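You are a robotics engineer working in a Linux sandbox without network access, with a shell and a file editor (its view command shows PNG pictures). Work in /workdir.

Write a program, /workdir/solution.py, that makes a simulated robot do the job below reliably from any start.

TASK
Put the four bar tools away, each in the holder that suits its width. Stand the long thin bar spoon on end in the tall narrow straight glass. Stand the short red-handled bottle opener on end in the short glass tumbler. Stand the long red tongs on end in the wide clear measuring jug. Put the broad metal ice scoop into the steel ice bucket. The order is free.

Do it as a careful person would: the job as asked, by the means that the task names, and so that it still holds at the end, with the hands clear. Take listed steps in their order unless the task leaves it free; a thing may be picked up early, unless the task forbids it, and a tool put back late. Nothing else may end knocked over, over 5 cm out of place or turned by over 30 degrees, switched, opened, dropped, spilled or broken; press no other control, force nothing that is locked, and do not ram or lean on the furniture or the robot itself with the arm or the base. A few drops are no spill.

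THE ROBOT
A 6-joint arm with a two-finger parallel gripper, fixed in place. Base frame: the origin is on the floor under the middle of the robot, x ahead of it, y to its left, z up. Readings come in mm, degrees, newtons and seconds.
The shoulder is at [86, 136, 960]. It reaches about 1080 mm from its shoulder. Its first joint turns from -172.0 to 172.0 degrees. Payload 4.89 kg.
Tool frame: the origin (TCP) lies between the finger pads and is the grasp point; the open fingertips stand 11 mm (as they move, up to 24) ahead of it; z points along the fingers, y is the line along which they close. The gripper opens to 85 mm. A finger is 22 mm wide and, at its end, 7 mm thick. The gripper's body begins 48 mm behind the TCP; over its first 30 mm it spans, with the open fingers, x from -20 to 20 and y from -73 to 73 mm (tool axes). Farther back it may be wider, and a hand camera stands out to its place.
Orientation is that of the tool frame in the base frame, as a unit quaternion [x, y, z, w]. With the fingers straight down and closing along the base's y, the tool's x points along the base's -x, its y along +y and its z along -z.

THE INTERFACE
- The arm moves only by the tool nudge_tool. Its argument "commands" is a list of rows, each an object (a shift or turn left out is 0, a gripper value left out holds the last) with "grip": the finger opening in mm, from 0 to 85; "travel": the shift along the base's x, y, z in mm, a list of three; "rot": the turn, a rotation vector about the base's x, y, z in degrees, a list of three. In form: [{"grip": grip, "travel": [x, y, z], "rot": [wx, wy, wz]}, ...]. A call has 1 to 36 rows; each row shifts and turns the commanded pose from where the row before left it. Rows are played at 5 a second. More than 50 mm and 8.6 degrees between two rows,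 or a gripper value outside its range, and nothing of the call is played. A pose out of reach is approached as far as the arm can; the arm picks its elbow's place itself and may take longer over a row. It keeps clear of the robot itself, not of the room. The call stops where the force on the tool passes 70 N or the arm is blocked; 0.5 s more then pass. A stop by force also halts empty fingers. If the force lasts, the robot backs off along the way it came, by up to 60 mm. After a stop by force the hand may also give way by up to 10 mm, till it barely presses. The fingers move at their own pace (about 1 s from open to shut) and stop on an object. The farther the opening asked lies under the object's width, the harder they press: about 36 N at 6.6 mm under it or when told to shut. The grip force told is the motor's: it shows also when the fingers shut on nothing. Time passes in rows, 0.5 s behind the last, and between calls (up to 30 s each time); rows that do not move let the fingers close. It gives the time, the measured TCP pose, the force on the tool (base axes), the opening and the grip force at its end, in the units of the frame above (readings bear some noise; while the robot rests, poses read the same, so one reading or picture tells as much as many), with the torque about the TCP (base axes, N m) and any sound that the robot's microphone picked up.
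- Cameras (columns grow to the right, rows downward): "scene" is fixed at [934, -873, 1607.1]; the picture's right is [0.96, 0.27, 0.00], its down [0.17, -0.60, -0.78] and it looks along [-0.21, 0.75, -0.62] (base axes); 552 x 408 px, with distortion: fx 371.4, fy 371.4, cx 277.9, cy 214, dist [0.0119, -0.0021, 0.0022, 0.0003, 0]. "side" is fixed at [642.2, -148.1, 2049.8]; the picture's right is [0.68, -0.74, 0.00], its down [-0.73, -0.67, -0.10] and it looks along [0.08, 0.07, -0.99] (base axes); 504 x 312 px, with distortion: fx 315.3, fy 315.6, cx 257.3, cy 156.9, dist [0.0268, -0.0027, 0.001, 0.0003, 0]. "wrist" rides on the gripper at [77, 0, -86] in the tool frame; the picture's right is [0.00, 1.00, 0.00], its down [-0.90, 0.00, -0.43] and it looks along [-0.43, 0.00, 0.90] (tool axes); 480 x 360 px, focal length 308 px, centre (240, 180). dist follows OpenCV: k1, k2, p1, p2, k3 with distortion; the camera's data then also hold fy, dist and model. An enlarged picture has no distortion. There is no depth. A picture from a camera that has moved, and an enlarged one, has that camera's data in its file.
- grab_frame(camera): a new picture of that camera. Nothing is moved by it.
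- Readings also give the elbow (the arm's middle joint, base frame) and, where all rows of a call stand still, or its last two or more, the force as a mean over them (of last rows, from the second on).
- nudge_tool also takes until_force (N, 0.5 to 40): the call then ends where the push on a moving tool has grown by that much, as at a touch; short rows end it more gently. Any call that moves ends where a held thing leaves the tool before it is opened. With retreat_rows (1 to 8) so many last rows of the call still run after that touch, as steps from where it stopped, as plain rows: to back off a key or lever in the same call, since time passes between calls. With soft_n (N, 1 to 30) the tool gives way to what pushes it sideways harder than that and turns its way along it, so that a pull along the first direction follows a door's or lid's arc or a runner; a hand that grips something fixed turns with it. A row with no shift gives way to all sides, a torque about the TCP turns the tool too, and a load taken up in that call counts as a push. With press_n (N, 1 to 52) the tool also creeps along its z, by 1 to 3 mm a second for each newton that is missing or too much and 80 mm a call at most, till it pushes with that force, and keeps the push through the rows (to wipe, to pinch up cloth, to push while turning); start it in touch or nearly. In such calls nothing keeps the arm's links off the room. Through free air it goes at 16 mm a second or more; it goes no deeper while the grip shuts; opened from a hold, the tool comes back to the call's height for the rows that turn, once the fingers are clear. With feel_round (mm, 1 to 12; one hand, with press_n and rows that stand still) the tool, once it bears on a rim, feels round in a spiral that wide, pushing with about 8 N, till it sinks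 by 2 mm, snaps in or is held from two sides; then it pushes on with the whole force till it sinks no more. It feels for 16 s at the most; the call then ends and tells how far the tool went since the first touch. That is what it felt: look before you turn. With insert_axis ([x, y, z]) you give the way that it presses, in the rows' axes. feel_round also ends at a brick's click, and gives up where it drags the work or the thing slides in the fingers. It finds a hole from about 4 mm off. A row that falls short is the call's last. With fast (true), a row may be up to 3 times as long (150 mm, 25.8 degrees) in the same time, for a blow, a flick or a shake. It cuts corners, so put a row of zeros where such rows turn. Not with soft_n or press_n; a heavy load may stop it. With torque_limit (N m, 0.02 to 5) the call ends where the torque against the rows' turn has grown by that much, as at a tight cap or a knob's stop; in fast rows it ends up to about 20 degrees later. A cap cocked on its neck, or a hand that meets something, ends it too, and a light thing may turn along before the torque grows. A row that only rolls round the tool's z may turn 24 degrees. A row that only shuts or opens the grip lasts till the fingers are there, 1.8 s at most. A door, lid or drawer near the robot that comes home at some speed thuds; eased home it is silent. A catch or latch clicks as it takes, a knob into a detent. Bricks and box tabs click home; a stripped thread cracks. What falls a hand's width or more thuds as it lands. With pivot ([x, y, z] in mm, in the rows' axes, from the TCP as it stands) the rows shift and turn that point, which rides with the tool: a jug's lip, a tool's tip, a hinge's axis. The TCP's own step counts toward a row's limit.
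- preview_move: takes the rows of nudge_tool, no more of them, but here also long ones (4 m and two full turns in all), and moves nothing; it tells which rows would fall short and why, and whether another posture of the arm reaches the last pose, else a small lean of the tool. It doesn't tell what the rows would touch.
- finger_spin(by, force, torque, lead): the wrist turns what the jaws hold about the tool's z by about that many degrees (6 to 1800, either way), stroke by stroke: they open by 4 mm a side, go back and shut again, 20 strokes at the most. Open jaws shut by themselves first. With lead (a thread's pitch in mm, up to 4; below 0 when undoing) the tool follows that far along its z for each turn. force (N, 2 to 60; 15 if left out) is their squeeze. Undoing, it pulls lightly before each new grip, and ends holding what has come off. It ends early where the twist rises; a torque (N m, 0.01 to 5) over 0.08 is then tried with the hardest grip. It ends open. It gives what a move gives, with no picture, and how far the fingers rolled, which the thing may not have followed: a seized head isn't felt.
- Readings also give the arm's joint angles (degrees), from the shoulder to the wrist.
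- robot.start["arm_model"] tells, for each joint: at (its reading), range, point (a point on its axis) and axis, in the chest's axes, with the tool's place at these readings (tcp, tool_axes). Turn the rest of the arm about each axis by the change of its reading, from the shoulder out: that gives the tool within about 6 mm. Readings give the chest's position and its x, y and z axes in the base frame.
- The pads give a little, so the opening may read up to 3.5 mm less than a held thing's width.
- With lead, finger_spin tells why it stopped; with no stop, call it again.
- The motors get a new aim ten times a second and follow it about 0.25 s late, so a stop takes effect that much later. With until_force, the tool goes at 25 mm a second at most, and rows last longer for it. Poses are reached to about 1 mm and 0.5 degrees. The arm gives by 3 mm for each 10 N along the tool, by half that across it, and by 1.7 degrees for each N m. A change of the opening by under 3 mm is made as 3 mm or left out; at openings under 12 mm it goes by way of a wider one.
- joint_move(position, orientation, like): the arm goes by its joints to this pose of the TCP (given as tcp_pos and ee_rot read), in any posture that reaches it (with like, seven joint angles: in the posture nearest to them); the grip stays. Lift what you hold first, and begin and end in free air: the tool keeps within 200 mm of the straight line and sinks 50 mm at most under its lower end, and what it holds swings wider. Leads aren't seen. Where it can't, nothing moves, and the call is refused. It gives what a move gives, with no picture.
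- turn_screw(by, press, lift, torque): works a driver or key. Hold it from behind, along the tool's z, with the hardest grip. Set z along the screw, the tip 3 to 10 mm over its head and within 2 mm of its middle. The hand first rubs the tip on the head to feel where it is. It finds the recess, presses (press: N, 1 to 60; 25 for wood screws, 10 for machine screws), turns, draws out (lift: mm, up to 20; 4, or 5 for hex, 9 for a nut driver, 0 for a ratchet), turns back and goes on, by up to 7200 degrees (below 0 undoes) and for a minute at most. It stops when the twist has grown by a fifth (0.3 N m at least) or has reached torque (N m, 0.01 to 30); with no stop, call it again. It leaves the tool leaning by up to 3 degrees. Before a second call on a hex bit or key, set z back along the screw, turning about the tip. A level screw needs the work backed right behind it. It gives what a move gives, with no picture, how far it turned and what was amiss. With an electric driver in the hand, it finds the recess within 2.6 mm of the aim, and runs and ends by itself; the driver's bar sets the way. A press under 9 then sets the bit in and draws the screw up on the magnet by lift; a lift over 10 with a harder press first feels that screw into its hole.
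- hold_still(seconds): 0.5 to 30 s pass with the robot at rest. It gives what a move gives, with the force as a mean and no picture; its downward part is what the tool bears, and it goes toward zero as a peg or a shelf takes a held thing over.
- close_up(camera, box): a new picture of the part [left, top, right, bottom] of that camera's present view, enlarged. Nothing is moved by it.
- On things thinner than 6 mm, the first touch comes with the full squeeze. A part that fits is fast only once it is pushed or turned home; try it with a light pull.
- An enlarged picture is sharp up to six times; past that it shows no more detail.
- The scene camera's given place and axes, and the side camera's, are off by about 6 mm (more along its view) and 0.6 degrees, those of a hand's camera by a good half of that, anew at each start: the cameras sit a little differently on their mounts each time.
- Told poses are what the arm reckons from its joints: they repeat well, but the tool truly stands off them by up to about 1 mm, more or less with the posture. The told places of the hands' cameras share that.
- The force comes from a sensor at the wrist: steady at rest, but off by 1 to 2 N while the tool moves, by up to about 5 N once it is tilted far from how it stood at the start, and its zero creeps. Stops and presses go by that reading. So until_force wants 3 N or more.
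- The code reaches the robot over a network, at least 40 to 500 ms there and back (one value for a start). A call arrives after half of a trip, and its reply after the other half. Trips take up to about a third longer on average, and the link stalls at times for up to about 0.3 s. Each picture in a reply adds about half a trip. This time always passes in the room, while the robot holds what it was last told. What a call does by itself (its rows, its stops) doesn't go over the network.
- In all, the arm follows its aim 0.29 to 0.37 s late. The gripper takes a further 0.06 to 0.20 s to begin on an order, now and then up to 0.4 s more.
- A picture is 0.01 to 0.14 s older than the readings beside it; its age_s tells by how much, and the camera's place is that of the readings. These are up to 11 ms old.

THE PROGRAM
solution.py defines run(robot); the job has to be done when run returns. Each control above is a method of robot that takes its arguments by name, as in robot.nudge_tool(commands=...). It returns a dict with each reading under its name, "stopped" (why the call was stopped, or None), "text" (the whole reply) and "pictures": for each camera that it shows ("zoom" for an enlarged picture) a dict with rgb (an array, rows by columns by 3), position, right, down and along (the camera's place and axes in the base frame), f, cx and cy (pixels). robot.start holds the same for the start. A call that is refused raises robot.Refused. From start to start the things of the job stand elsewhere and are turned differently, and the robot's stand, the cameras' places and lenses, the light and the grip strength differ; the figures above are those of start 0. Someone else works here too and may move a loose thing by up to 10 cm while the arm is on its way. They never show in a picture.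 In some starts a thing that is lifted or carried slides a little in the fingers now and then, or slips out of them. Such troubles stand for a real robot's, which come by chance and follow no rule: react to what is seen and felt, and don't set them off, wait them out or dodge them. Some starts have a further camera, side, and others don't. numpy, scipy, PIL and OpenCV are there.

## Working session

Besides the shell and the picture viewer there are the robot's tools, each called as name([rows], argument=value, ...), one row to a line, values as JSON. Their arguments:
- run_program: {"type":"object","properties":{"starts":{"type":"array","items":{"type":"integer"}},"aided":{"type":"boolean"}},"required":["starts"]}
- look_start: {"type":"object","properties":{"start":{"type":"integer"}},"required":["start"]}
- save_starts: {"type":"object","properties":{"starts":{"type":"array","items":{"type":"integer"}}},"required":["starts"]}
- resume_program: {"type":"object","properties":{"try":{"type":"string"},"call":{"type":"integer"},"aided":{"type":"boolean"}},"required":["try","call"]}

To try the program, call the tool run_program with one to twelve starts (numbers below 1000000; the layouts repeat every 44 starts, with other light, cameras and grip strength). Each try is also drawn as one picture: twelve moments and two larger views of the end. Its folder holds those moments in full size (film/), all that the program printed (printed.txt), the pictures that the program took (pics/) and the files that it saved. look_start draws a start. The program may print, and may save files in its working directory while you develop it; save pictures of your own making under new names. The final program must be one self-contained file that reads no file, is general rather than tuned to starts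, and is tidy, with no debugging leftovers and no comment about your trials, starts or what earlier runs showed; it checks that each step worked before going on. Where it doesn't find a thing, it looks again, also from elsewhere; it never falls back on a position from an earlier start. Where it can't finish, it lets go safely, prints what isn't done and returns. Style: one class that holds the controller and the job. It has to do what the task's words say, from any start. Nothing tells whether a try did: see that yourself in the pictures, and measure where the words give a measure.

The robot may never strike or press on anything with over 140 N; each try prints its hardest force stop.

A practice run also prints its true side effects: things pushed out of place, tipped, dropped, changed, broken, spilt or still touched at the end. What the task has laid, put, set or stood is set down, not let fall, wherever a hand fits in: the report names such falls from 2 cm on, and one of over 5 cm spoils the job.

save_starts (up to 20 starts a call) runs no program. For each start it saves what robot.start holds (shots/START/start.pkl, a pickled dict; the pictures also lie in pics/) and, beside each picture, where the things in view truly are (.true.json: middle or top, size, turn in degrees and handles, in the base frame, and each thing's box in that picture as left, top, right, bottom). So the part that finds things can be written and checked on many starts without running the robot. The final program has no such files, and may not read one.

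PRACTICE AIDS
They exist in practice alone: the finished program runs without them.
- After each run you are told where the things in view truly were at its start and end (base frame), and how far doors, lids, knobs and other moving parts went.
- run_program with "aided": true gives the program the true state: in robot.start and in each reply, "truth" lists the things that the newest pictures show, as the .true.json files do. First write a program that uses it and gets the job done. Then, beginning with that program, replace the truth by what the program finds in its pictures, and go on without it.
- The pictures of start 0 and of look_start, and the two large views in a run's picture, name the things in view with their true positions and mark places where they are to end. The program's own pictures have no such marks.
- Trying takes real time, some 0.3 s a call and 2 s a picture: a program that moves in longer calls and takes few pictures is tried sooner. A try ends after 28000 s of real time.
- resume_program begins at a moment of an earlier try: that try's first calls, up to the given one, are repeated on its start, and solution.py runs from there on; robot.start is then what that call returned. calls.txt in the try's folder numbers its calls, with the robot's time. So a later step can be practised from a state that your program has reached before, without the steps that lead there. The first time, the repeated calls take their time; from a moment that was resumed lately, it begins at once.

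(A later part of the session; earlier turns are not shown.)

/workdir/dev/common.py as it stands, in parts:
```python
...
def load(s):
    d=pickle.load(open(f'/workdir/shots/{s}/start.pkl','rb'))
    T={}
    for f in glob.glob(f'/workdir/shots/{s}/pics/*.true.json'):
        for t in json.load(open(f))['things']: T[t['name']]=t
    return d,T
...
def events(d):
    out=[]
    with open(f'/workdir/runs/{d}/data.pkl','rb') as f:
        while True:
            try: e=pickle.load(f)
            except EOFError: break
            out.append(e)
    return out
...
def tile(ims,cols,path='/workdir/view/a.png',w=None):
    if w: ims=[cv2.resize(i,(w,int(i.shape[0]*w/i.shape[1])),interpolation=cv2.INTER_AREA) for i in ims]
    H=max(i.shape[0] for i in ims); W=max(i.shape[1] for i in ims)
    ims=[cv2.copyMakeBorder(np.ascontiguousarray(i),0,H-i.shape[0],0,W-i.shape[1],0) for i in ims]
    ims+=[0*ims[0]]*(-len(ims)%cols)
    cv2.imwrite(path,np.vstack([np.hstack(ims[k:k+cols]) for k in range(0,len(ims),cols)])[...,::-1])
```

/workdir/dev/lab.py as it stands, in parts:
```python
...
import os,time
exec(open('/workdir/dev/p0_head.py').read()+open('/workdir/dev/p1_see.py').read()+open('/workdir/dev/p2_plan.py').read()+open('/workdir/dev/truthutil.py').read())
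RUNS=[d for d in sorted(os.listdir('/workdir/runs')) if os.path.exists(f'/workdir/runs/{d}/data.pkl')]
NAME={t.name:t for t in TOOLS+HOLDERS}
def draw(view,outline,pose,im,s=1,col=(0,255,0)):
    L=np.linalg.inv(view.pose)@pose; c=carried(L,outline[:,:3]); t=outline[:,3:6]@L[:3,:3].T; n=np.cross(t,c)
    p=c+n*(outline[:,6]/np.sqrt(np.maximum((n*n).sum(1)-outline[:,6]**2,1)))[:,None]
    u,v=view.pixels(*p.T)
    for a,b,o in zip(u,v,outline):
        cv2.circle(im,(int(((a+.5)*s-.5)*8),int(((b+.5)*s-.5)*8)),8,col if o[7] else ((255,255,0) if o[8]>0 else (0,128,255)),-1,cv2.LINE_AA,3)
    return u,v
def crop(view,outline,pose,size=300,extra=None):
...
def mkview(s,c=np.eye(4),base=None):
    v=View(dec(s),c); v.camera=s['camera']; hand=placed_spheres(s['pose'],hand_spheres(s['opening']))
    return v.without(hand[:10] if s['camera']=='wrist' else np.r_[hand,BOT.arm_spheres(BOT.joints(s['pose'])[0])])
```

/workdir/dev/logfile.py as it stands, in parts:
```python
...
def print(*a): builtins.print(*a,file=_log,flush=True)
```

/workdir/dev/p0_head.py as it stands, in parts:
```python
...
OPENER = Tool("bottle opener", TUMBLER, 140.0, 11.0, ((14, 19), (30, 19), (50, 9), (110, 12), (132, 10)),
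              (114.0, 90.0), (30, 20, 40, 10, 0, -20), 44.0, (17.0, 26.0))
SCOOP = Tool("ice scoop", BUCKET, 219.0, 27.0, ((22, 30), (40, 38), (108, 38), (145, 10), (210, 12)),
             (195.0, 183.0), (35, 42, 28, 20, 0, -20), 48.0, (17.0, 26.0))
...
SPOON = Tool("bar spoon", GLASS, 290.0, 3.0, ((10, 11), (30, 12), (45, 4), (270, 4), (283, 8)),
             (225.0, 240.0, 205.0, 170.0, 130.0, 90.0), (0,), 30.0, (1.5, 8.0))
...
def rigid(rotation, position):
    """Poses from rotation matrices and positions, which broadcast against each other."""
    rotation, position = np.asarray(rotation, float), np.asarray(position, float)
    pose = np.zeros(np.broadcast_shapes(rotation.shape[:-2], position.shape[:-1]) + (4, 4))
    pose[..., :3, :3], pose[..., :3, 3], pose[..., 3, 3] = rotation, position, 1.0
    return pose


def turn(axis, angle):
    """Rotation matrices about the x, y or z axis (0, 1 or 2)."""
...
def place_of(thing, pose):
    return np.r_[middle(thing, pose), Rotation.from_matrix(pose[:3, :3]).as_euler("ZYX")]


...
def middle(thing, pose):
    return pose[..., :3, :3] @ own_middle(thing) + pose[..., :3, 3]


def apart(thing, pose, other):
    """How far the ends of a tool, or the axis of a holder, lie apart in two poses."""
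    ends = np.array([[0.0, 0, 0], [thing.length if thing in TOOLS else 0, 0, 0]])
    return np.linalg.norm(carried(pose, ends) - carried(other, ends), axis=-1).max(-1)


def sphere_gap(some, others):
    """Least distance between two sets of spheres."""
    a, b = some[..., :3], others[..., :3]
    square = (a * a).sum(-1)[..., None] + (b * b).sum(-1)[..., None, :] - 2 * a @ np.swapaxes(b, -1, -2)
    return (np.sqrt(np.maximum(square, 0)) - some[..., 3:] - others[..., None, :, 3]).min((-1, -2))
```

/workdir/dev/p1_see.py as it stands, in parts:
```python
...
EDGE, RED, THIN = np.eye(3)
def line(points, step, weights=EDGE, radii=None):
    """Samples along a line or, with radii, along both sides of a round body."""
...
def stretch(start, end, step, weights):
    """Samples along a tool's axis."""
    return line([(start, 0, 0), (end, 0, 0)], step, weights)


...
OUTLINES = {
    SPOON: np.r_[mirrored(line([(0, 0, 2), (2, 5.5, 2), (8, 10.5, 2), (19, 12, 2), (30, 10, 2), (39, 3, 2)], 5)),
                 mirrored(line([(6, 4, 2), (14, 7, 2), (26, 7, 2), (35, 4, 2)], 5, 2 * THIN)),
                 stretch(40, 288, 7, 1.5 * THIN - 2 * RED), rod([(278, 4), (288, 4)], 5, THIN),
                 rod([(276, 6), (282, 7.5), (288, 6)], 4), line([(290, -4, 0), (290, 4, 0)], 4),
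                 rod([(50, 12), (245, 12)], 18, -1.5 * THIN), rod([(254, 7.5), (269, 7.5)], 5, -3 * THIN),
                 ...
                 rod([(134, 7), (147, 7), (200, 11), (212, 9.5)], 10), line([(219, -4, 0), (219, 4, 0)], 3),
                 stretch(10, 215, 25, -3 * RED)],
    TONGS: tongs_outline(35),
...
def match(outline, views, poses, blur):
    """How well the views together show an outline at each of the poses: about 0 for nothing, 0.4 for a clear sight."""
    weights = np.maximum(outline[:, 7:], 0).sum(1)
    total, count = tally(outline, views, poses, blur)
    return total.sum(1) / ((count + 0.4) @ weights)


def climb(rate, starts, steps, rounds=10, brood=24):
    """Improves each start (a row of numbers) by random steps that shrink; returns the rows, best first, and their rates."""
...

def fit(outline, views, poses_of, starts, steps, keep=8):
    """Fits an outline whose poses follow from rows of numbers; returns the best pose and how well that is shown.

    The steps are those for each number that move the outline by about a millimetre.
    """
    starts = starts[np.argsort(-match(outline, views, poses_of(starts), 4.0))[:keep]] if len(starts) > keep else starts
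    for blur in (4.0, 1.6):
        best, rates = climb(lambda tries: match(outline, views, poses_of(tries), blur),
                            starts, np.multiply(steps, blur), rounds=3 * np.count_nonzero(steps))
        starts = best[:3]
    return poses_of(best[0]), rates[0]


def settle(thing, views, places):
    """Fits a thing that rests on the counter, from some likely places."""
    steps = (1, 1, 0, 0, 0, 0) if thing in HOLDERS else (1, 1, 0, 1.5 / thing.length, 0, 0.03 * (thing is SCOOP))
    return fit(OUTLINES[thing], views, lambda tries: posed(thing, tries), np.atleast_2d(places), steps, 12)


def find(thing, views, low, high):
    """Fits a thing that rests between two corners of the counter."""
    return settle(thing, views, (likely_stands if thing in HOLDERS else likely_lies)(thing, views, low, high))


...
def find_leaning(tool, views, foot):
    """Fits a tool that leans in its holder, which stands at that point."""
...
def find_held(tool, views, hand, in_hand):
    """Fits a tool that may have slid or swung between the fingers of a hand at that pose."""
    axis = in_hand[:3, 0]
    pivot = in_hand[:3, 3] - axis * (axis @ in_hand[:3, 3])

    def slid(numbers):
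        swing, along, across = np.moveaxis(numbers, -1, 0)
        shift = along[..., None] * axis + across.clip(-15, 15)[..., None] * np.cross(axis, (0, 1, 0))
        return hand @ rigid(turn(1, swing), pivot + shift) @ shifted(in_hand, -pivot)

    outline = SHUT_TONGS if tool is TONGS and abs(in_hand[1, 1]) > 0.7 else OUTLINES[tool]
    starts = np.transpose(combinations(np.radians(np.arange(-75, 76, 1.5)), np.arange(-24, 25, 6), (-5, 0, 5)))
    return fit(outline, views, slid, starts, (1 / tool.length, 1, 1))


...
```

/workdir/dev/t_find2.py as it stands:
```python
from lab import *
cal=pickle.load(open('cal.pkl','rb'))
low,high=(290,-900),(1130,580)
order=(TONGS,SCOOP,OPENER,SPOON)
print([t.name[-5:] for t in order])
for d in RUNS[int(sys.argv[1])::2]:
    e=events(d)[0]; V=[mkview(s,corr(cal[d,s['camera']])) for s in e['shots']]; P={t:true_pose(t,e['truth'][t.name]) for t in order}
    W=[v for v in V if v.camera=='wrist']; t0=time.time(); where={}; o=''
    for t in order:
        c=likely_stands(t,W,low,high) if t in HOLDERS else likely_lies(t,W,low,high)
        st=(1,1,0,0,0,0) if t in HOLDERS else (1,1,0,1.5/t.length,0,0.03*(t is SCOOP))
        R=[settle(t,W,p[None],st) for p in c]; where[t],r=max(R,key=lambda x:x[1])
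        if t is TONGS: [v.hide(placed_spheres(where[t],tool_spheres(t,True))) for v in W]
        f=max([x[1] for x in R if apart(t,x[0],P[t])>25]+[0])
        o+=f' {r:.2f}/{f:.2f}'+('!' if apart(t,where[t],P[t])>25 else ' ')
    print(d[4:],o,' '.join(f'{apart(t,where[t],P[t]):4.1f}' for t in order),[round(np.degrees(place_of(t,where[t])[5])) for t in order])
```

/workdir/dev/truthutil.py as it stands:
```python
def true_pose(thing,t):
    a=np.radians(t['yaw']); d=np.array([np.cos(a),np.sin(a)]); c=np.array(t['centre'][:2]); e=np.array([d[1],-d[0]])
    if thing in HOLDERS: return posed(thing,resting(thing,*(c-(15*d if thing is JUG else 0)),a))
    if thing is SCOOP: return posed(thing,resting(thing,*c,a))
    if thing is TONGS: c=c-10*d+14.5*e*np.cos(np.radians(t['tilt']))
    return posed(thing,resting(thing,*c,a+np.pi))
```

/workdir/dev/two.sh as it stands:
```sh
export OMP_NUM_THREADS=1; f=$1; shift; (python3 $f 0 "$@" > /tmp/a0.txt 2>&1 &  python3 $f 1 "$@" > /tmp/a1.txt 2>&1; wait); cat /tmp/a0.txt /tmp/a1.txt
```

```bash
cd /workdir/dev; cat > t_ev.py <<'E'
from lab import *
cal={**pickle.load(open('self0.pkl','rb')),**pickle.load(open('self1.pkl','rb'))}
tag=sys.argv[2]; cams=sys.argv[3].split(',')
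for d in RUNS[int(sys.argv[1])::2]:
    o=d[9:]; seen=set()
    for e in events(d):
        if e['tag']!=tag: continue
        t=NAME[e['tool']]; T=e['truth'][t.name]; V=[mkview(s,cal[d,s['camera']]) for s in e['shots'] if s['camera'] in cams]; t0=time.time()
        if tag in('pre','landed'):
            P=true_pose(t,T); old=e['where'][t.name]; c=middle(t,old)[:2]
            a,ra=settle(t,V,place_of(t,old)+[2,-2,0,0,0,0]); b,rb=find(t,V,c-125,c+125)
            o+=f" |{t.name[-5:]} mv{apart(t,old,P):.0f} {ra:.2f}:{apart(t,a,P):.1f} {rb:.2f}:{apart(t,b,P):.0f}"
        if tag=='held':
            if t in seen and len(sys.argv)<5: continue
            seen.add(t); hand=e['shots'][0]['pose']; h=t.holder
            a,ra=find_held(t,V,hand,e['nominal'])
            # truth: tool frame from centre and handle
            nxt=[x for x in events(d) if x['t']>e['t']][0]
            H=np.array(cal[d][h.name]); b,rb=settle(h,V,place_of(h,H)); c,rc=find(h,V,H[:2,3]-115,H[:2,3]+115)
            true=hand@nxt['in_hand']
            o+=f" |{t.name[-5:]} {ra:.2f} {np.linalg.norm((a-true)[:2,3]):.1f}/{(a-true)[2,3]:.0f} h{rb:.2f}:{apart(h,b,H):.0f} {rc:.2f}:{apart(h,c,H):.0f}"
        if tag=='after':
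            h=t.holder; H=np.array(cal[d][h.name]); a,ra=find_leaning(t,V,H[:3,3])
            e0=[x for x in events(d) if x['tag']=='survey'][0]
            o+=f" |{t.name[-5:]} {ra:.2f} {np.linalg.norm(middle(t,a)-T['centre']):.0f}"
    print(o,f'{time.time()-t0:.1f}s')
E
echo PRE; sh two.sh t_ev.py pre wrist,scene; echo LANDED; sh two.sh t_ev.py landed wrist,scene
```

```text
PRE
10 |pener mv0 0.58:1.9 0.58:2 |pener mv0 0.60:2.6 0.60:2 |scoop mv2 0.36:3.9 0.21:137 |scoop mv3 0.41:4.0 0.43:3 |tongs mv0 0.44:4.6 0.44:4 |spoon mv0 0.46:1.5 0.46:3 0.6s
1 |pener mv0 0.62:0.4 0.62:1 |scoop mv2 0.37:3.6 0.40:3 |tongs mv0 0.60:1.2 0.60:1 |spoon mv0 0.38:2.2 0.38:2 0.5s
12 |pener mv0 0.60:3.0 0.60:3 |scoop mv2 0.42:3.8 0.43:3 |tongs mv0 0.63:2.7 0.63:3 |tongs mv29 0.57:4.6 0.57:4 |tongs mv31 0.57:4.5 0.57:5 |tongs mv29 0.57:4.7 0.57:5 |tongs mv29 0.53:5.6 0.53:6 |tongs mv38 0.50:2.6 0.51:6 |tongs mv29 0.51:6.2 0.51:6 |tongs mv29 0.50:6.9 0.50:7 |tongs mv36 0.48:3.2 0.48:3 |tongs mv29 0.48:2.8 0.47:6 |spoon mv0 0.49:3.4 0.49:3 |spoon mv73 0.02:85.8 0.50:1 |spoon mv0 0.50:2.5 0.50:3 |spoon mv0 0.50:2.3 0.50:2 0.6s
15 |pener mv0 0.60:3.1 0.60:3 |scoop mv2 0.42:4.3 0.49:3 |tongs mv0 0.65:1.9 0.65:2 |spoon mv0 0.41:3.7 0.41:4 |spoon mv0 0.41:2.0 0.41:2 0.5s
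2 |pener mv0 0.54:4.1 0.54:4 |scoop mv2 0.41:3.8 0.44:3 |tongs mv0 0.60:4.0 0.60:3 |spoon mv0 0.39:4.0 0.39:4 |spoon mv0 0.39:3.0 0.39:3 0.6s
4 |pener mv0 0.61:1.6 0.61:2 |pener mv91 0.07:76.1 0.61:2 |pener mv0 0.55:2.6 0.55:3 |pener mv1 0.59:0.3 0.59:0 |scoop mv2 0.40:2.6 0.45:2 |tongs mv0 0.62:3.5 0.62:3 |spoon mv0 0.47:1.3 0.47:1 0.6s
7 |scoop mv2 0.41:3.0 0.43:2 |tongs mv0 0.63:1.5 0.63:2 |spoon mv0 0.39:4.5 0.39:4 |pener mv0 0.44:4.4 0.44:4 |pener mv13 0.37:4.7 0.39:180 |pener mv0 0.39:4.8 0.39:5 |pener mv2 0.41:5.4 0.41:6 |pener mv0 0.38:5.7 0.38:6 |tongs mv29 0.23:72.5 0.48:4 |tongs mv29 0.23:71.7 0.45:5 |tongs mv29 0.24:69.0 0.46:4 |tongs mv29 0.32:66.1 0.57:6 |tongs mv29 0.32:63.6 0.57:6 |tongs mv29 0.33:63.6 0.58:5 |tongs mv29 0.32:63.4 0.58:6 |tongs mv29 0.33:63.7 0.58:5 |tongs mv29 0.32:63.9 0.57:6 0.6s
23 |pener mv0 0.61:1.9 0.61:2 |scoop mv2 0.33:2.4 0.38:2 |tongs mv0 0.55:1.9 0.55:2 |spoon mv0 0.53:2.7 0.53:3 |spoon mv2 0.37:1.5 0.37:1 0.6s
11 |pener mv0 0.63:4.1 0.63:4 |scoop mv2 0.27:6.6 0.33:7 |tongs mv0 0.59:1.1 0.59:1 |spoon mv0 0.44:0.8 0.45:5 0.5s
13 |pener mv0 0.56:1.4 0.56:1 |scoop mv2 0.38:5.5 0.18:218 |scoop mv88 0.29:92.4 0.46:5 |scoop mv2 0.43:5.9 0.40:7 |tongs mv0 0.62:4.9 0.62:5 |spoon mv0 0.33:5.1 0.33:297 0.5s
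18 |pener mv0 0.54:2.1 0.54:2 |pener mv1 0.55:1.8 0.55:2 |scoop mv2 0.43:3.6 0.42:3 |tongs mv0 0.65:2.7 0.65:3 |spoon mv0 0.50:3.9 0.50:4 0.6s
3 |pener mv0 0.57:2.1 0.57:2 |pener mv2 0.60:3.1 0.60:3 |scoop mv2 0.39:3.1 0.42:2 |tongs mv0 0.62:3.1 0.62:3 |spoon mv0 0.51:2.4 0.51:2 0.6s
6 |pener mv0 0.60:2.3 0.60:2 |pener mv104 0.04:102.4 0.58:3 |pener mv0 0.55:2.1 0.55:2 |pener mv0 0.54:3.8 0.54:4 |scoop mv2 0.42:8.6 0.41:9 |scoop mv2 0.41:10.4 0.40:10 |tongs mv0 0.64:4.9 0.64:5 |tongs mv0 0.64:4.1 0.64:4 |spoon mv0 0.38:2.1 0.38:2 0.5s
9 |pener mv0 0.55:3.8 0.55:4 |scoop mv2 0.39:2.7 0.19:226 |tongs mv0 0.59:3.4 0.59:3 |spoon mv0 0.42:2.9 0.42:292 0.5s
LANDED
10 |pener mv0 0.59:1.6 0.59:2 |pener mv0 0.57:2.8 0.57:3 |scoop mv2 0.39:3.9 0.23:134 |scoop mv2 0.39:4.4 0.40:3 |tongs mv0 0.34:4.6 0.34:5 |spoon mv0 0.35:1.8 0.35:2 0.6s
1 |pener mv0 0.54:0.5 0.54:0 |scoop mv2 0.31:9.7 0.24:292 |tongs mv0 0.57:1.8 0.57:2 |spoon mv0 0.27:1.0 0.33:295 0.6s
12 |pener mv0 0.56:2.9 0.56:3 |scoop mv2 0.40:3.7 0.40:3 |tongs mv0 0.60:2.4 0.60:2 |tongs mv33 0.54:1.4 0.54:1 |tongs mv40 0.19:38.8 0.39:31 |tongs mv33 0.19:28.7 0.40:25 |tongs mv40 0.18:40.7 0.37:32 |tongs mv34 0.18:31.1 0.39:26 |spoon mv73 0.03:60.0 0.50:2 |spoon mv0 0.44:2.3 0.44:3 |spoon mv0 0.45:1.6 0.45:2 0.6s
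15 |pener mv0 0.59:2.0 0.59:2 |scoop mv2 0.29:5.2 0.31:4 |tongs mv0 0.60:2.7 0.60:3 |spoon mv0 0.38:3.6 0.37:9 |spoon mv0 0.41:2.2 0.39:5 0.6s
2 |pener mv0 0.39:3.2 0.40:3 |scoop mv2 0.25:4.3 0.24:7 |tongs mv0 0.57:3.1 0.57:3 |spoon mv0 0.35:3.9 0.35:4 |spoon mv0 0.35:3.0 0.35:3 0.6s
4 |pener mv91 0.07:91.1 0.59:2 |pener mv0 0.46:4.4 0.46:4 |pener mv0 0.53:1.5 0.53:2 |scoop mv2 0.26:4.8 0.31:1 |tongs mv0 0.59:2.1 0.59:2 |spoon mv0 0.40:1.8 0.39:2 0.6s
7 |scoop mv2 0.37:3.4 0.38:6 |tongs mv0 0.55:2.8 0.55:3 |spoon mv0 0.37:4.7 0.39:4 |pener mv13 0.29:2.8 0.38:181 |pener mv5 0.28:2.5 0.37:200 |tongs mv29 0.26:65.6 0.41:4 |tongs mv29 0.11:24.3 0.41:3 |tongs mv29 0.19:61.9 0.42:6 |tongs mv36 0.25:62.6 0.49:7 |tongs mv35 0.24:64.3 0.48:5 0.7s
23 |pener mv0 0.46:2.8 0.46:3 |scoop mv2 0.23:4.4 0.20:277 |tongs mv0 0.47:1.8 0.47:2 |spoon mv0 0.48:2.0 0.48:2 |spoon mv0 0.30:1.6 0.30:299 0.6s
11 |pener mv0 0.62:4.3 0.62:4 |scoop mv2 0.28:4.4 0.24:154 |tongs mv0 0.57:3.4 0.57:3 |spoon mv0 0.35:3.6 0.35:4 0.6s
13 |pener mv0 0.52:3.8 0.52:4 |scoop mv2 0.30:8.9 0.19:229 |tongs mv0 0.59:3.2 0.59:4 |spoon mv0 0.25:2.1 0.29:299 0.6s
18 |pener mv0 0.51:1.4 0.51:1 |pener mv0 0.53:2.1 0.53:2 |scoop mv2 0.40:8.7 0.39:8 |tongs mv0 0.60:3.8 0.60:4 |spoon mv0 0.43:4.2 0.43:5 0.6s
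3 |pener mv0 0.55:0.7 0.53:1 |pener mv0 0.58:3.1 0.58:4 |scoop mv2 0.37:3.7 0.39:3 |tongs mv0 0.57:3.3 0.57:3 |spoon mv0 0.45:4.2 0.45:4 0.6s
6 |pener mv104 0.07:101.4 0.50:8 |pener mv0 0.47:2.8 0.47:3 |pener mv0 0.45:1.1 0.49:208 |scoop mv2 0.39:8.8 0.37:9 |scoop mv2 0.39:10.3 0.38:9 |tongs mv0 0.59:4.4 0.59:4 |tongs mv0 0.59:4.0 0.59:5 |spoon mv0 0.37:0.7 0.37:1 0.5s
9 |pener mv0 0.46:2.4 0.46:3 |scoop mv2 0.14:6.4 0.20:178 |tongs mv0 0.56:3.8 0.56:4 |spoon mv0 0.36:2.5 0.37:297 0.5s
```

```bash
cd /workdir/dev; echo HELD; sh two.sh t_ev.py held wrist,scene; echo AFTER; sh two.sh t_ev.py after wrist,scene
```

```text
HELD
10 |pener 0.52 8.8/-2 h0.39:2 0.39:2 |scoop 0.26 0.1/2 h0.29:2 0.29:2 |tongs 0.49 2.5/-1 h0.36:1 0.37:1 |spoon 0.38 4.1/1 h0.44:4 0.44:4 0.0s
1 |pener 0.51 4.6/-1 h0.43:3 0.43:3 |scoop 0.24 2.4/-3 h0.32:1 0.32:1 |tongs 0.53 0.3/-2 h0.32:1 0.32:1 |spoon 0.28 2.5/5 h0.49:1 0.49:1 0.0s
12 |pener 0.51 6.1/5 h0.38:1 0.39:2 |scoop 0.24 2.2/4 h0.29:1 0.31:2 |tongs 0.51 2.3/-1 h0.33:1 0.33:1 |spoon 0.38 1.2/6 h0.36:5 0.36:5 0.0s
15 |pener 0.54 5.9/-0 h0.41:3 0.41:3 |scoop 0.25 2.7/3 h0.25:1 0.25:1 |tongs 0.48 0.1/-2 h0.27:1 0.29:1 |spoon 0.43 2.0/2 h0.42:2 0.42:2 0.0s
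2 |pener 0.40 6.2/2 h0.41:4 0.39:4 |scoop 0.15 73.6/14 h0.33:1 0.33:1 |tongs 0.54 4.0/-3 h0.26:1 0.26:2 |spoon 0.37 3.2/-1 h0.42:2 0.42:2 0.0s
4 |pener 0.47 4.8/2 h0.45:3 0.45:3 |scoop 0.19 3.2/-3 h0.28:2 0.28:1 |tongs 0.54 0.5/-5 h0.32:1 0.31:2 |spoon 0.23 180.9/146 h0.48:1 0.48:1 0.0s
7 |scoop 0.16 9.4/6 h0.31:2 0.31:2 |spoon 0.22 104.4/22 h0.48:2 0.48:2 |pener 0.32 39.3/10 h0.33:15 0.33:15 0.0s
23 |pener 0.39 5.4/2 h0.43:1 0.43:1 |scoop 0.24 73.3/-19 h0.31:2 0.30:1 |tongs 0.48 1.9/-4 h0.33:0 0.33:0 |spoon 0.40 1.2/9 h0.40:2 0.40:2 0.0s
11 |pener 0.47 5.5/4 h0.44:2 0.44:2 |scoop 0.16 70.8/17 h0.27:0 0.27:0 |tongs 0.52 1.9/2 h0.34:1 0.33:1 |spoon 0.31 4.1/2 h0.45:1 0.45:1 0.0s
13 |pener 0.46 5.1/3 h0.40:2 0.40:2 |scoop 0.20 18.2/-8 h0.29:2 0.29:2 |tongs 0.53 0.3/-1 h0.35:0 0.35:1 |spoon 0.22 238.2/131 h0.47:1 0.47:1 0.0s
18 |pener 0.46 5.5/3 h0.40:1 0.40:1 |scoop 0.23 6.9/1 h0.17:2 0.17:2 |tongs 0.55 2.0/-2 h0.34:1 0.34:2 |spoon 0.35 0.7/10 h0.45:2 0.45:2 0.0s
3 |pener 0.54 3.4/1 h0.42:2 0.42:2 |scoop 0.20 3.3/3 h0.28:3 0.28:3 |tongs 0.52 3.2/1 h0.31:1 0.31:2 |spoon 0.35 3.2/-1 h0.44:4 0.44:4 0.0s
6 |pener 0.36 13.6/16 h0.44:4 0.44:4 |scoop 0.21 10.1/-2 h0.26:1 0.26:1 |tongs 0.51 2.0/-3 h0.28:2 0.30:1 |spoon 0.36 3.7/4 h0.48:2 0.48:2 0.0s
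9 |pener 0.40 9.0/10 h0.39:2 0.39:2 |scoop 0.23 12.9/4 h0.29:1 0.29:1 |tongs 0.48 0.8/-1 h0.33:0 0.34:0 |spoon 0.30 143.4/83 h0.46:2 0.46:2 0.0s
AFTER
10 |pener 0.68 2 |scoop 0.20 57 |tongs 0.55 17 |spoon 0.27 3 0.2s
1 |pener 0.55 8 |scoop 0.24 41 |tongs 0.49 16 |spoon 0.29 16 0.2s
12 |pener 0.57 2 |scoop 0.20 42 |tongs 0.20 121 |spoon 0.37 4 0.3s
15 |pener 0.59 1 |scoop 0.32 6 |tongs 0.63 17 |spoon 0.30 6 0.2s
2 |pener 0.52 4 |scoop 0.39 8 |tongs 0.36 54 |spoon 0.27 5 0.3s
4 |pener 0.57 4 |scoop 0.19 27 |tongs 0.50 18 |spoon 0.28 10 0.3s
7 |scoop 0.27 42 |spoon 0.26 33 |pener 0.55 9 0.2s
23 |pener 0.62 5 |scoop 0.19 36 |tongs 0.45 19 |spoon 0.39 3 0.2s
11 |pener 0.60 4 |scoop 0.39 8 |tongs 0.50 15 |spoon 0.29 2 0.2s
13 |pener 0.53 2 |scoop 0.17 49 |tongs 0.46 19 |spoon 0.23 5 0.2s
18 |pener 0.53 6 |scoop 0.22 15 |tongs 0.57 19 |spoon 0.34 8 0.2s
3 |pener 0.56 2 |scoop 0.23 53 |tongs 0.56 19 |spoon 0.33 2 0.2s
6 |pener 0.53 4 |scoop 0.23 29 |tongs 0.54 18 |spoon 0.27 3 0.2s
9 |pener 0.50 7 |scoop 0.19 16 |tongs 0.41 18 |spoon 0.39 1 0.2s
```

```bash
cd /workdir/dev; cat > t.py <<'E'
from lab import *
cal={**pickle.load(open('self0.pkl','rb')),**pickle.load(open('self1.pkl','rb'))}; ims=[]
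for d,t in (('009_start2',SCOOP),('008_start23',SCOOP),('009_start11',SCOOP),('009_start4',SPOON),('009_start7',SPOON),('009_start13',SPOON),('009_start9',SPOON),('009_start6',OPENER)):
    E=events(d); k=[i for i,e in enumerate(E) if e['tag']=='held' and e['tool']==t.name][0]; e=E[k]
    V=[mkview(s,cal[d,s['camera']]) for s in e['shots'] if s['camera']!='side']; hand=e['shots'][0]['pose']
    a,ra=find_held(t,V,hand,e['nominal']); true=hand@E[k+1]['in_hand']
    print(d,t.name,ra,[ (match(OUTLINES[t],[v],np.array([true,a]),1.6)).round(2) for v in V])
    for v in V:
        im=v.rgb.copy(); im[v.depth<5000]//=2; draw(v,OUTLINES[t],true,im); draw(v,OUTLINES[t],a,im,col=(255,0,0)); ims.append(cv2.resize(im,(380,int(380*im.shape[0]/im.shape[1]))))
tile(ims,4)
E
python3 t.py
```

```text
009_start2 ice scoop 0.1528274553336103 [array([-0.08,  0.21]), array([0.03, 0.09])]
008_start23 ice scoop 0.24004997400755507 [array([0.04, 0.26]), array([-0.02,  0.13])]
009_start11 ice scoop 0.1628817653690955 [array([0.04, 0.06]), array([-0.01,  0.17])]
009_start4 bar spoon 0.2323903229231031 [array([0.14, 0.24]), array([0.15, 0.15])]
009_start7 bar spoon 0.22202618826745812 [array([0.  , 0.13]), array([0.1, 0.2])]
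009_start13 bar spoon 0.21941998095454704 [array([0.06, 0.18]), array([0.22, 0.19])]
009_start9 bar spoon 0.29895689094446604 [array([0.16, 0.32]), array([0.14, 0.21])]
009_start6 bottle opener 0.3592913792631513 [array([0.14, 0.2 ]), array([0.19, 0.36])]
```

View /workdir/view/a.png

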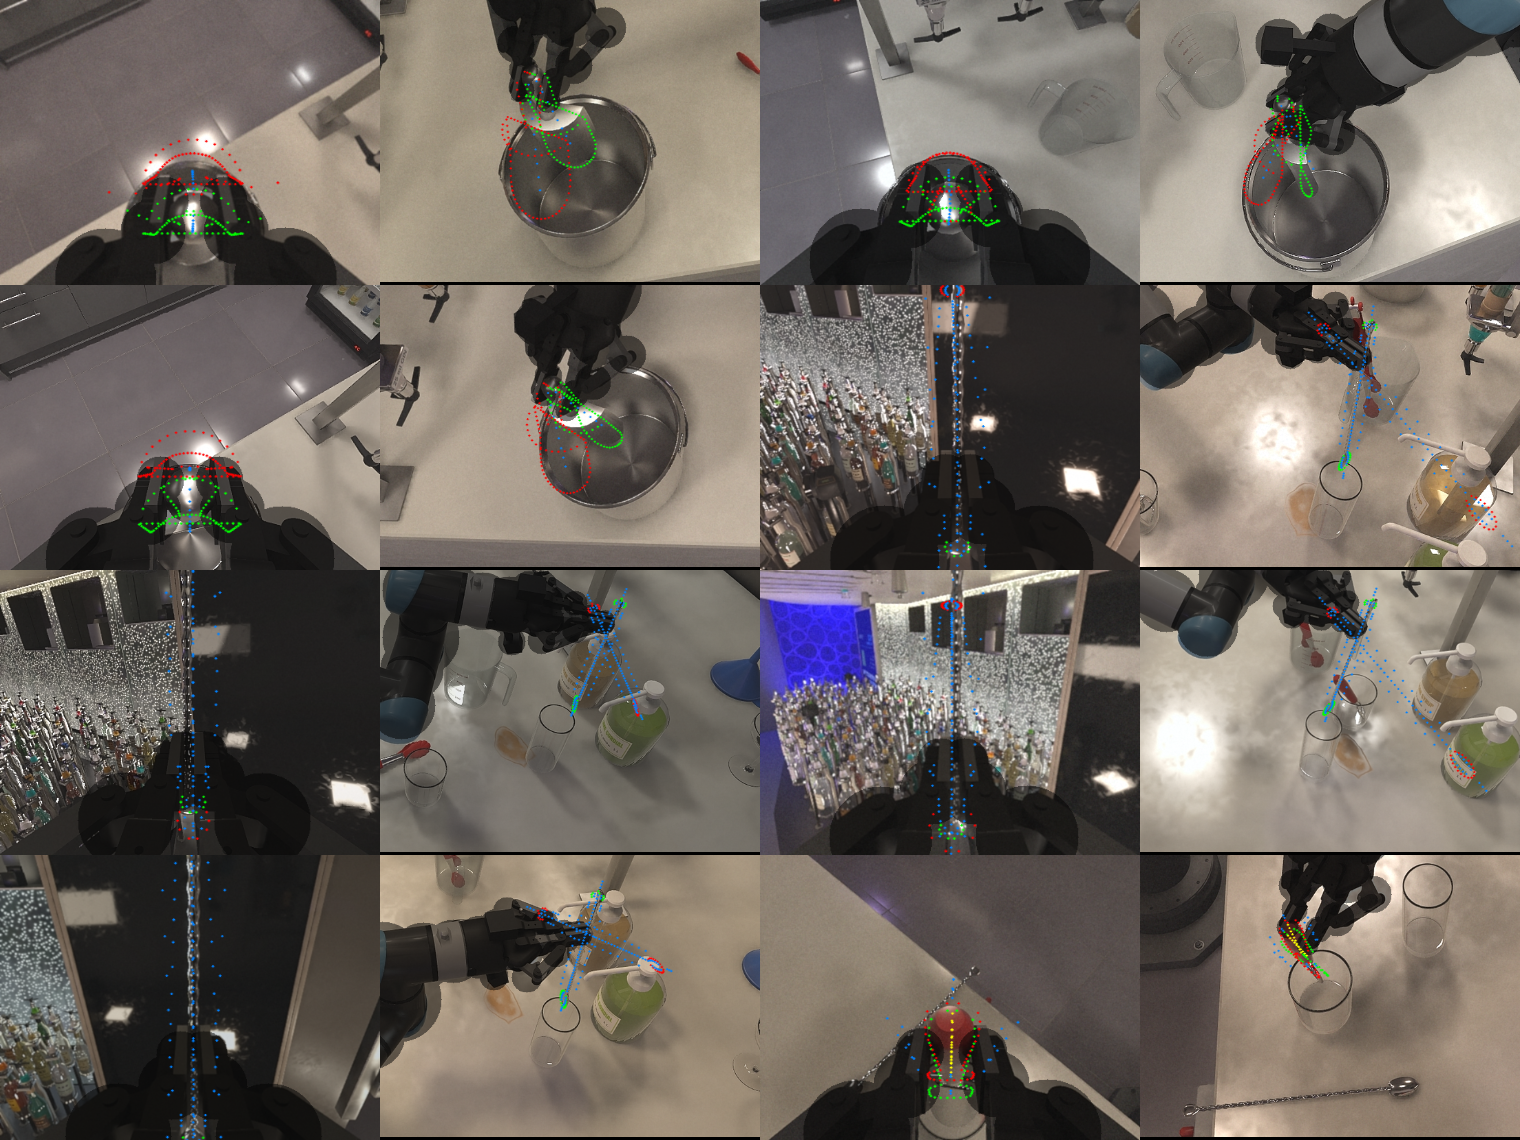

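```bash
cd /workdir/dev; python3 - <<'E'
s=open('p1_see.py').read()
a=s.index("def fit(outline"); b=s.index("def settle(")
s=s[:a]+'''def fit(outline, views, poses_of, starts, steps, keep=10, doubt=lambda numbers: 0.0):
    """Fits an outline whose poses follow from rows of numbers; returns the best pose and how well that is shown.

    The steps are those for each number that move the outline by about a millimetre; doubt weighs against unlikely rows.
    """
    def rate(numbers, blur):
        return match(outline, views, poses_of(numbers), blur) - doubt(numbers)

    left, best = starts[np.argsort(-rate(starts, 4.0))], []
    while len(left) and len(best) < keep:
        best.append(left[0])
        left = left[(np.abs(left - left[0]) > 12 * np.array(steps)).any(1)]
    for blur in (4.0, 1.6):
        best, rates = climb(lambda tries: rate(tries, blur), best, np.multiply(steps, blur), 3 * np.count_nonzero(steps))
        best = best[:4]
    return poses_of(best[0]), rates[0]


'''+s[b:]
s=s.replace("np.atleast_2d(places), steps, 12)","np.atleast_2d(places), steps)")
s=s.replace("return fit(outline, views, slid, starts, (1 / tool.length, 1, 1))","""return fit(outline, views, slid, starts, (1 / tool.length, 1, 1),
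               doubt=lambda numbers: 0.1 * np.tanh(np.abs(numbers) @ (2.0, 0.02, 0.04)))""")
s=s.replace("                 stretch(10, 215, 25, -3 * RED)],","                 line([(35, 0, 9), (129, 0, 9)], 12, EDGE / 2, 36.0), stretch(10, 215, 25, -3 * RED)],")
open('p1_see.py','w').write(s)
s=open('p0_head.py').read()
s=s.replace('''def sphere_gap(''','''def gripped(in_hand):
    """A tool's pose in the TCP's frame once the closing fingers have centred it."""
    swing, _, roll = Rotation.from_matrix(in_hand[:3, :3]).as_euler("YZX")
    return rigid(turn(1, swing) @ turn(0, roll), in_hand[:3, 3] * (1, 0, 1))


def sphere_gap(''')
open('p0_head.py','w').write(s)
E
cat > t_held.py <<'E'
from lab import *
cal={**pickle.load(open('self0.pkl','rb')),**pickle.load(open('self1.pkl','rb'))}
cams=sys.argv[2].split(',')
for d in RUNS[int(sys.argv[1])::2]:
    o=d[9:]; E=events(d); n=0
    for k,e in enumerate(E):
        if e['tag']=='landed':
            t=NAME[e['tool']]; V=[mkview(s,cal[d,s['camera']]) for s in e['shots']]; n=0
            a,ra=settle(t,V,place_of(t,true_pose(t,e['truth'][t.name]))); nominal=gripped(np.linalg.inv(e['shots'][0]['pose'])@a)
        if e['tag']=='held':
            V=[mkview(s,cal[d,s['camera']]) for s in e['shots'] if s['camera'] in cams]; hand=e['shots'][0]['pose']
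            if not V: continue
            a,ra=find_held(t,V,hand,nominal); true=hand@E[k+1]['in_hand']
            o+=(f" |{t.name[-5:]}({np.linalg.norm((hand@nominal-true)[:2,3]):.0f})" if n==0 else '')+f" {ra:.2f}:{np.linalg.norm((a-true)[:2,3]):.0f}"; n+=1
    print(o)
E
sh two.sh t_held.py scene; echo; sh two.sh t_held.py side | grep '|'; sh two.sh t_find2.py | cut -c1-90
```

```text
10 |pener(2) 0.44:9 0.44:3 0.38:7 |scoop(2) 0.20:1 0.22:0 0.25:2 |tongs(1) 0.46:3 0.45:1 0.36:1 |spoon(2) 0.38:4 0.33:7 0.25:4
1 |pener(1) 0.36:4 0.30:14 0.28:10 |scoop(2) 0.31:7 0.28:8 0.11:13 |tongs(1) 0.51:0 0.51:1 0.46:1 |spoon(1) 0.27:2 0.27:3 0.14:126
12 |pener(1) 0.44:5 0.42:3 0.40:6 |scoop(4) 0.20:4 0.16:2 0.16:5 |tongs(93) 0.39:3 0.43:1 0.37:1 |spoon(9) 0.34:2 0.36:3 0.26:3
15 |pener(1) 0.45:5 0.46:5 0.42:2 |scoop(11) 0.26:1 0.30:2 0.30:6 |tongs(8) 0.43:1 0.42:1 0.38:1 |spoon(3) 0.42:3 0.39:4 0.31:2
2 |pener(7) 0.41:4 0.41:5 0.39:5 |scoop(3) 0.16:2 0.21:3 0.17:5 |tongs(12) 0.50:4 0.51:0 0.43:0 |spoon(4) 0.36:3 0.34:5 0.26:3
4 |pener(1) 0.27:5 0.26:7 0.25:9 |scoop(1) 0.25:1 0.25:1 0.16:9 |tongs(1) 0.49:1 0.54:1 0.51:1 |spoon(3) 0.17:3 0.19:4 0.20:3
7 |scoop(4) 0.27:2 0.24:3 0.14:8 |spoon(22) 0.16:6 0.22:37 0.21:4 |pener(1) 0.21:5 0.22:9 0.20:11
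23 |pener(1) 0.40:4 0.34:2 0.20:2 |scoop(2) 0.07:66 0.09:100 0.07:9 |tongs(22) 0.43:2 0.44:3 0.36:2 |spoon(13) 0.34:3 0.31:3 0.23:32
11 |pener(1) 0.33:4 0.31:3 0.30:2 |scoop(4) 0.06:72 0.05:74 0.10:1 |tongs(2) 0.48:2 0.46:2 0.36:1 |spoon(5) 0.28:5 0.32:4 0.23:1
13 |pener(3) 0.37:5 0.34:8 0.30:10 |scoop(3) 0.23:3 0.30:5 0.14:5 |tongs(2) 0.52:1 0.54:1 0.47:0 |spoon(2) 0.24:1 0.18:28 0.17:1
18 |pener(1) 0.35:4 0.31:2 0.25:2 |scoop(3) 0.21:2 0.18:5 0.06:1 |tongs(1) 0.51:3 0.51:3 0.42:1 |spoon(2) 0.28:1 0.27:1 0.29:1
3 |pener(3) 0.44:3 0.40:2 0.37:4 |scoop(2) 0.18:2 0.21:3 0.19:3 |tongs(3) 0.48:4 0.47:2 0.41:3 |spoon(11) 0.34:4 0.21:5 0.26:4
6 |pener(3) 0.31:11 0.28:9 0.24:16 |scoop(2) 0.22:5 0.20:1 0.08:2 |tongs(1) 0.47:2 0.48:2 0.45:1 |spoon(6) 0.37:5 0.36:5 0.25:2
9 |pener(1) 0.41:6 0.39:5 0.34:6 |scoop(3) 0.27:2 0.32:1 0.08:117 |tongs(0) 0.46:1 0.48:2 0.37:0 |spoon(1) 0.19:2 0.26:1 0.22:1

10 |pener(2) 0.24:10 0.28:34 0.26:11 |scoop(2) 0.21:14 0.21:1 0.20:0 |tongs(1) 0.20:6 0.22:4 0.20:4 |spoon(2) 0.29:2 0.33:1 0.22:1
1 |pener(1) 0.26:4 0.28:37 0.24:4 |scoop(2) 0.26:4 0.23:3 0.12:10 |tongs(1) 0.21:3 0.20:1 0.20:3 |spoon(1) 0.27:2 0.25:7 0.22:2
12 |pener(1) 0.37:5 0.36:2 0.35:5 |scoop(4) 0.19:1 0.21:3 0.17:1 |tongs(93) 0.38:2 0.30:2 0.29:1 |spoon(9) 0.28:2 0.28:3 0.23:27
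15 |pener(1) 0.27:1 0.27:1 0.23:1 |scoop(11) 0.14:7 0.12:3 0.04:99 |tongs(8) 0.28:1 0.29:3 0.22:2 |spoon(3) 0.17:1 0.15:22 0.15:4
2 |pener(7) 0.34:3 0.28:6 0.28:39 |scoop(3) 0.13:5 0.20:5 0.20:2 |tongs(12) 0.27:9 0.32:4 0.27:12 |spoon(4) 0.23:22 0.20:26 0.23:61
4 |pener(1) 0.16:33 0.16:39 0.13:42 |scoop(1) 0.05:50 0.03:67 0.10:41 |tongs(1) 0.26:1 0.28:2 0.26:1 |spoon(3) 0.29:1 0.29:2 0.22:36
7 |scoop(4) 0.11:4 0.10:1 0.15:4 |spoon(22) 0.23:5 0.24:5 0.15:10 |pener(1) 0.22:43 0.25:35 0.20:28
23 |pener(1) 0.25:26 0.26:27 0.28:22 |scoop(2) 0.29:1 0.25:2 0.11:16 |tongs(22) 0.38:2 0.39:3 0.36:1 |spoon(13) 0.16:8 0.33:32 0.19:19
11 |pener(1) 0.25:29 0.23:32 0.23:11 |scoop(4) 0.03:4 0.00:6 0.03:3 |tongs(2) 0.20:3 0.18:24 0.19:32 |spoon(5) 0.20:0 0.19:10 0.18:9
13 |pener(3) 0.27:18 0.25:10 0.28:23 |scoop(3) 0.23:8 0.23:7 0.11:1 |tongs(2) 0.32:1 0.31:1 0.31:3 |spoon(2) 0.32:28 0.33:28 0.32:31
18 |pener(1) 0.20:23 0.26:30 0.24:35 |scoop(3) 0.21:1 0.17:2 0.15:1 |tongs(1) 0.22:2 0.24:10 0.19:5 |spoon(2) 0.12:28 0.23:30 0.12:23
3 |pener(3) 0.29:22 0.31:20 0.32:18 |scoop(2) 0.19:8 0.18:4 0.19:4 |tongs(3) 0.29:4 0.28:2 0.28:2 |spoon(11) 0.15:68 0.20:41 0.17:55
6 |pener(3) 0.24:62 0.19:36 0.20:42 |scoop(2) 0.24:2 0.17:1 0.14:4 |tongs(1) 0.32:3 0.31:2 0.33:2 |spoon(6) 0.18:5 0.19:31 0.22:29
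9 |pener(1) 0.33:6 0.33:5 0.34:5 |scoop(3) 0.19:3 0.23:4 0.16:0 |tongs(0) 0.30:2 0.31:2 0.32:2 |spoon(1) 0.24:3 0.24:31 0.20:27
['tongs', 'scoop', 'pener', 'spoon']
Traceback (most recent call last):
  File "/workdir/dev/t_find2.py", line 12, in <module>
    R=[settle(t,W,p[None],st) for p in c]; where[t],r=max(R,key=lambda x:x[1])
       ~~~~~~^^^^^^^^^^^^^^^^
TypeError: settle() takes 3 positional arguments but 4 were given
['tongs', 'scoop', 'pener', 'spoon']
Traceback (most recent call last):
  File "/workdir/dev/t_find2.py", line 12, in <module>
    R=[settle(t,W,p[None],st) for p in c]; where[t],r=max(R,key=lambda x:x[1])
       ~~~~~~^^^^^^^^^^^^^^^^
TypeError: settle() takes 3 positional arguments but 4 were given
```

```bash
cd /workdir/dev; cat > t.py <<'E'
from lab import *
cal={**pickle.load(open('self0.pkl','rb')),**pickle.load(open('self1.pkl','rb'))}; ims=[]
for d,t,n,cam in (('009_start7',SPOON,1,'scene'),('009_start13',SPOON,1,'scene'),('008_start23',SPOON,2,'scene'),('009_start1',SPOON,2,'scene'),('008_start23',SCOOP,0,'scene'),('009_start11',SCOOP,0,'scene'),('009_start6',OPENER,0,'scene'),('009_start6',OPENER,0,'side'),('009_start13',SPOON,0,'side'),('009_start3',SPOON,0,'side'),('009_start18',OPENER,0,'side'),('009_start4',SCOOP,0,'side')):
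    E=events(d); k=[i for i,e in enumerate(E) if e['tag']=='held' and e['tool']==t.name][n]; e=E[k]; l=[x for x in E[:k] if x['tag']=='landed'][-1]
    V=[mkview(s,cal[d,s['camera']]) for s in l['shots']]
    a,ra=settle(t,V,place_of(t,true_pose(t,l['truth'][t.name]))); nominal=gripped(np.linalg.inv(l['shots'][0]['pose'])@a)
    V=[mkview(s,cal[d,s['camera']]) for s in e['shots'] if s['camera']==cam]; hand=e['shots'][0]['pose']
    a,ra=find_held(t,V,hand,nominal); true=hand@nominal
    v=V[0]; v.rgb=v.rgb.copy(); v.rgb[v.depth<5000]//=2; O=OUTLINES[t]; O=O[O[:,7]>0]
    ims.append(crop(v,O,true,380,[(O,a,(255,0,0))]))
tile(ims,4)
E
python3 t.py
```

```text
(no output)
```

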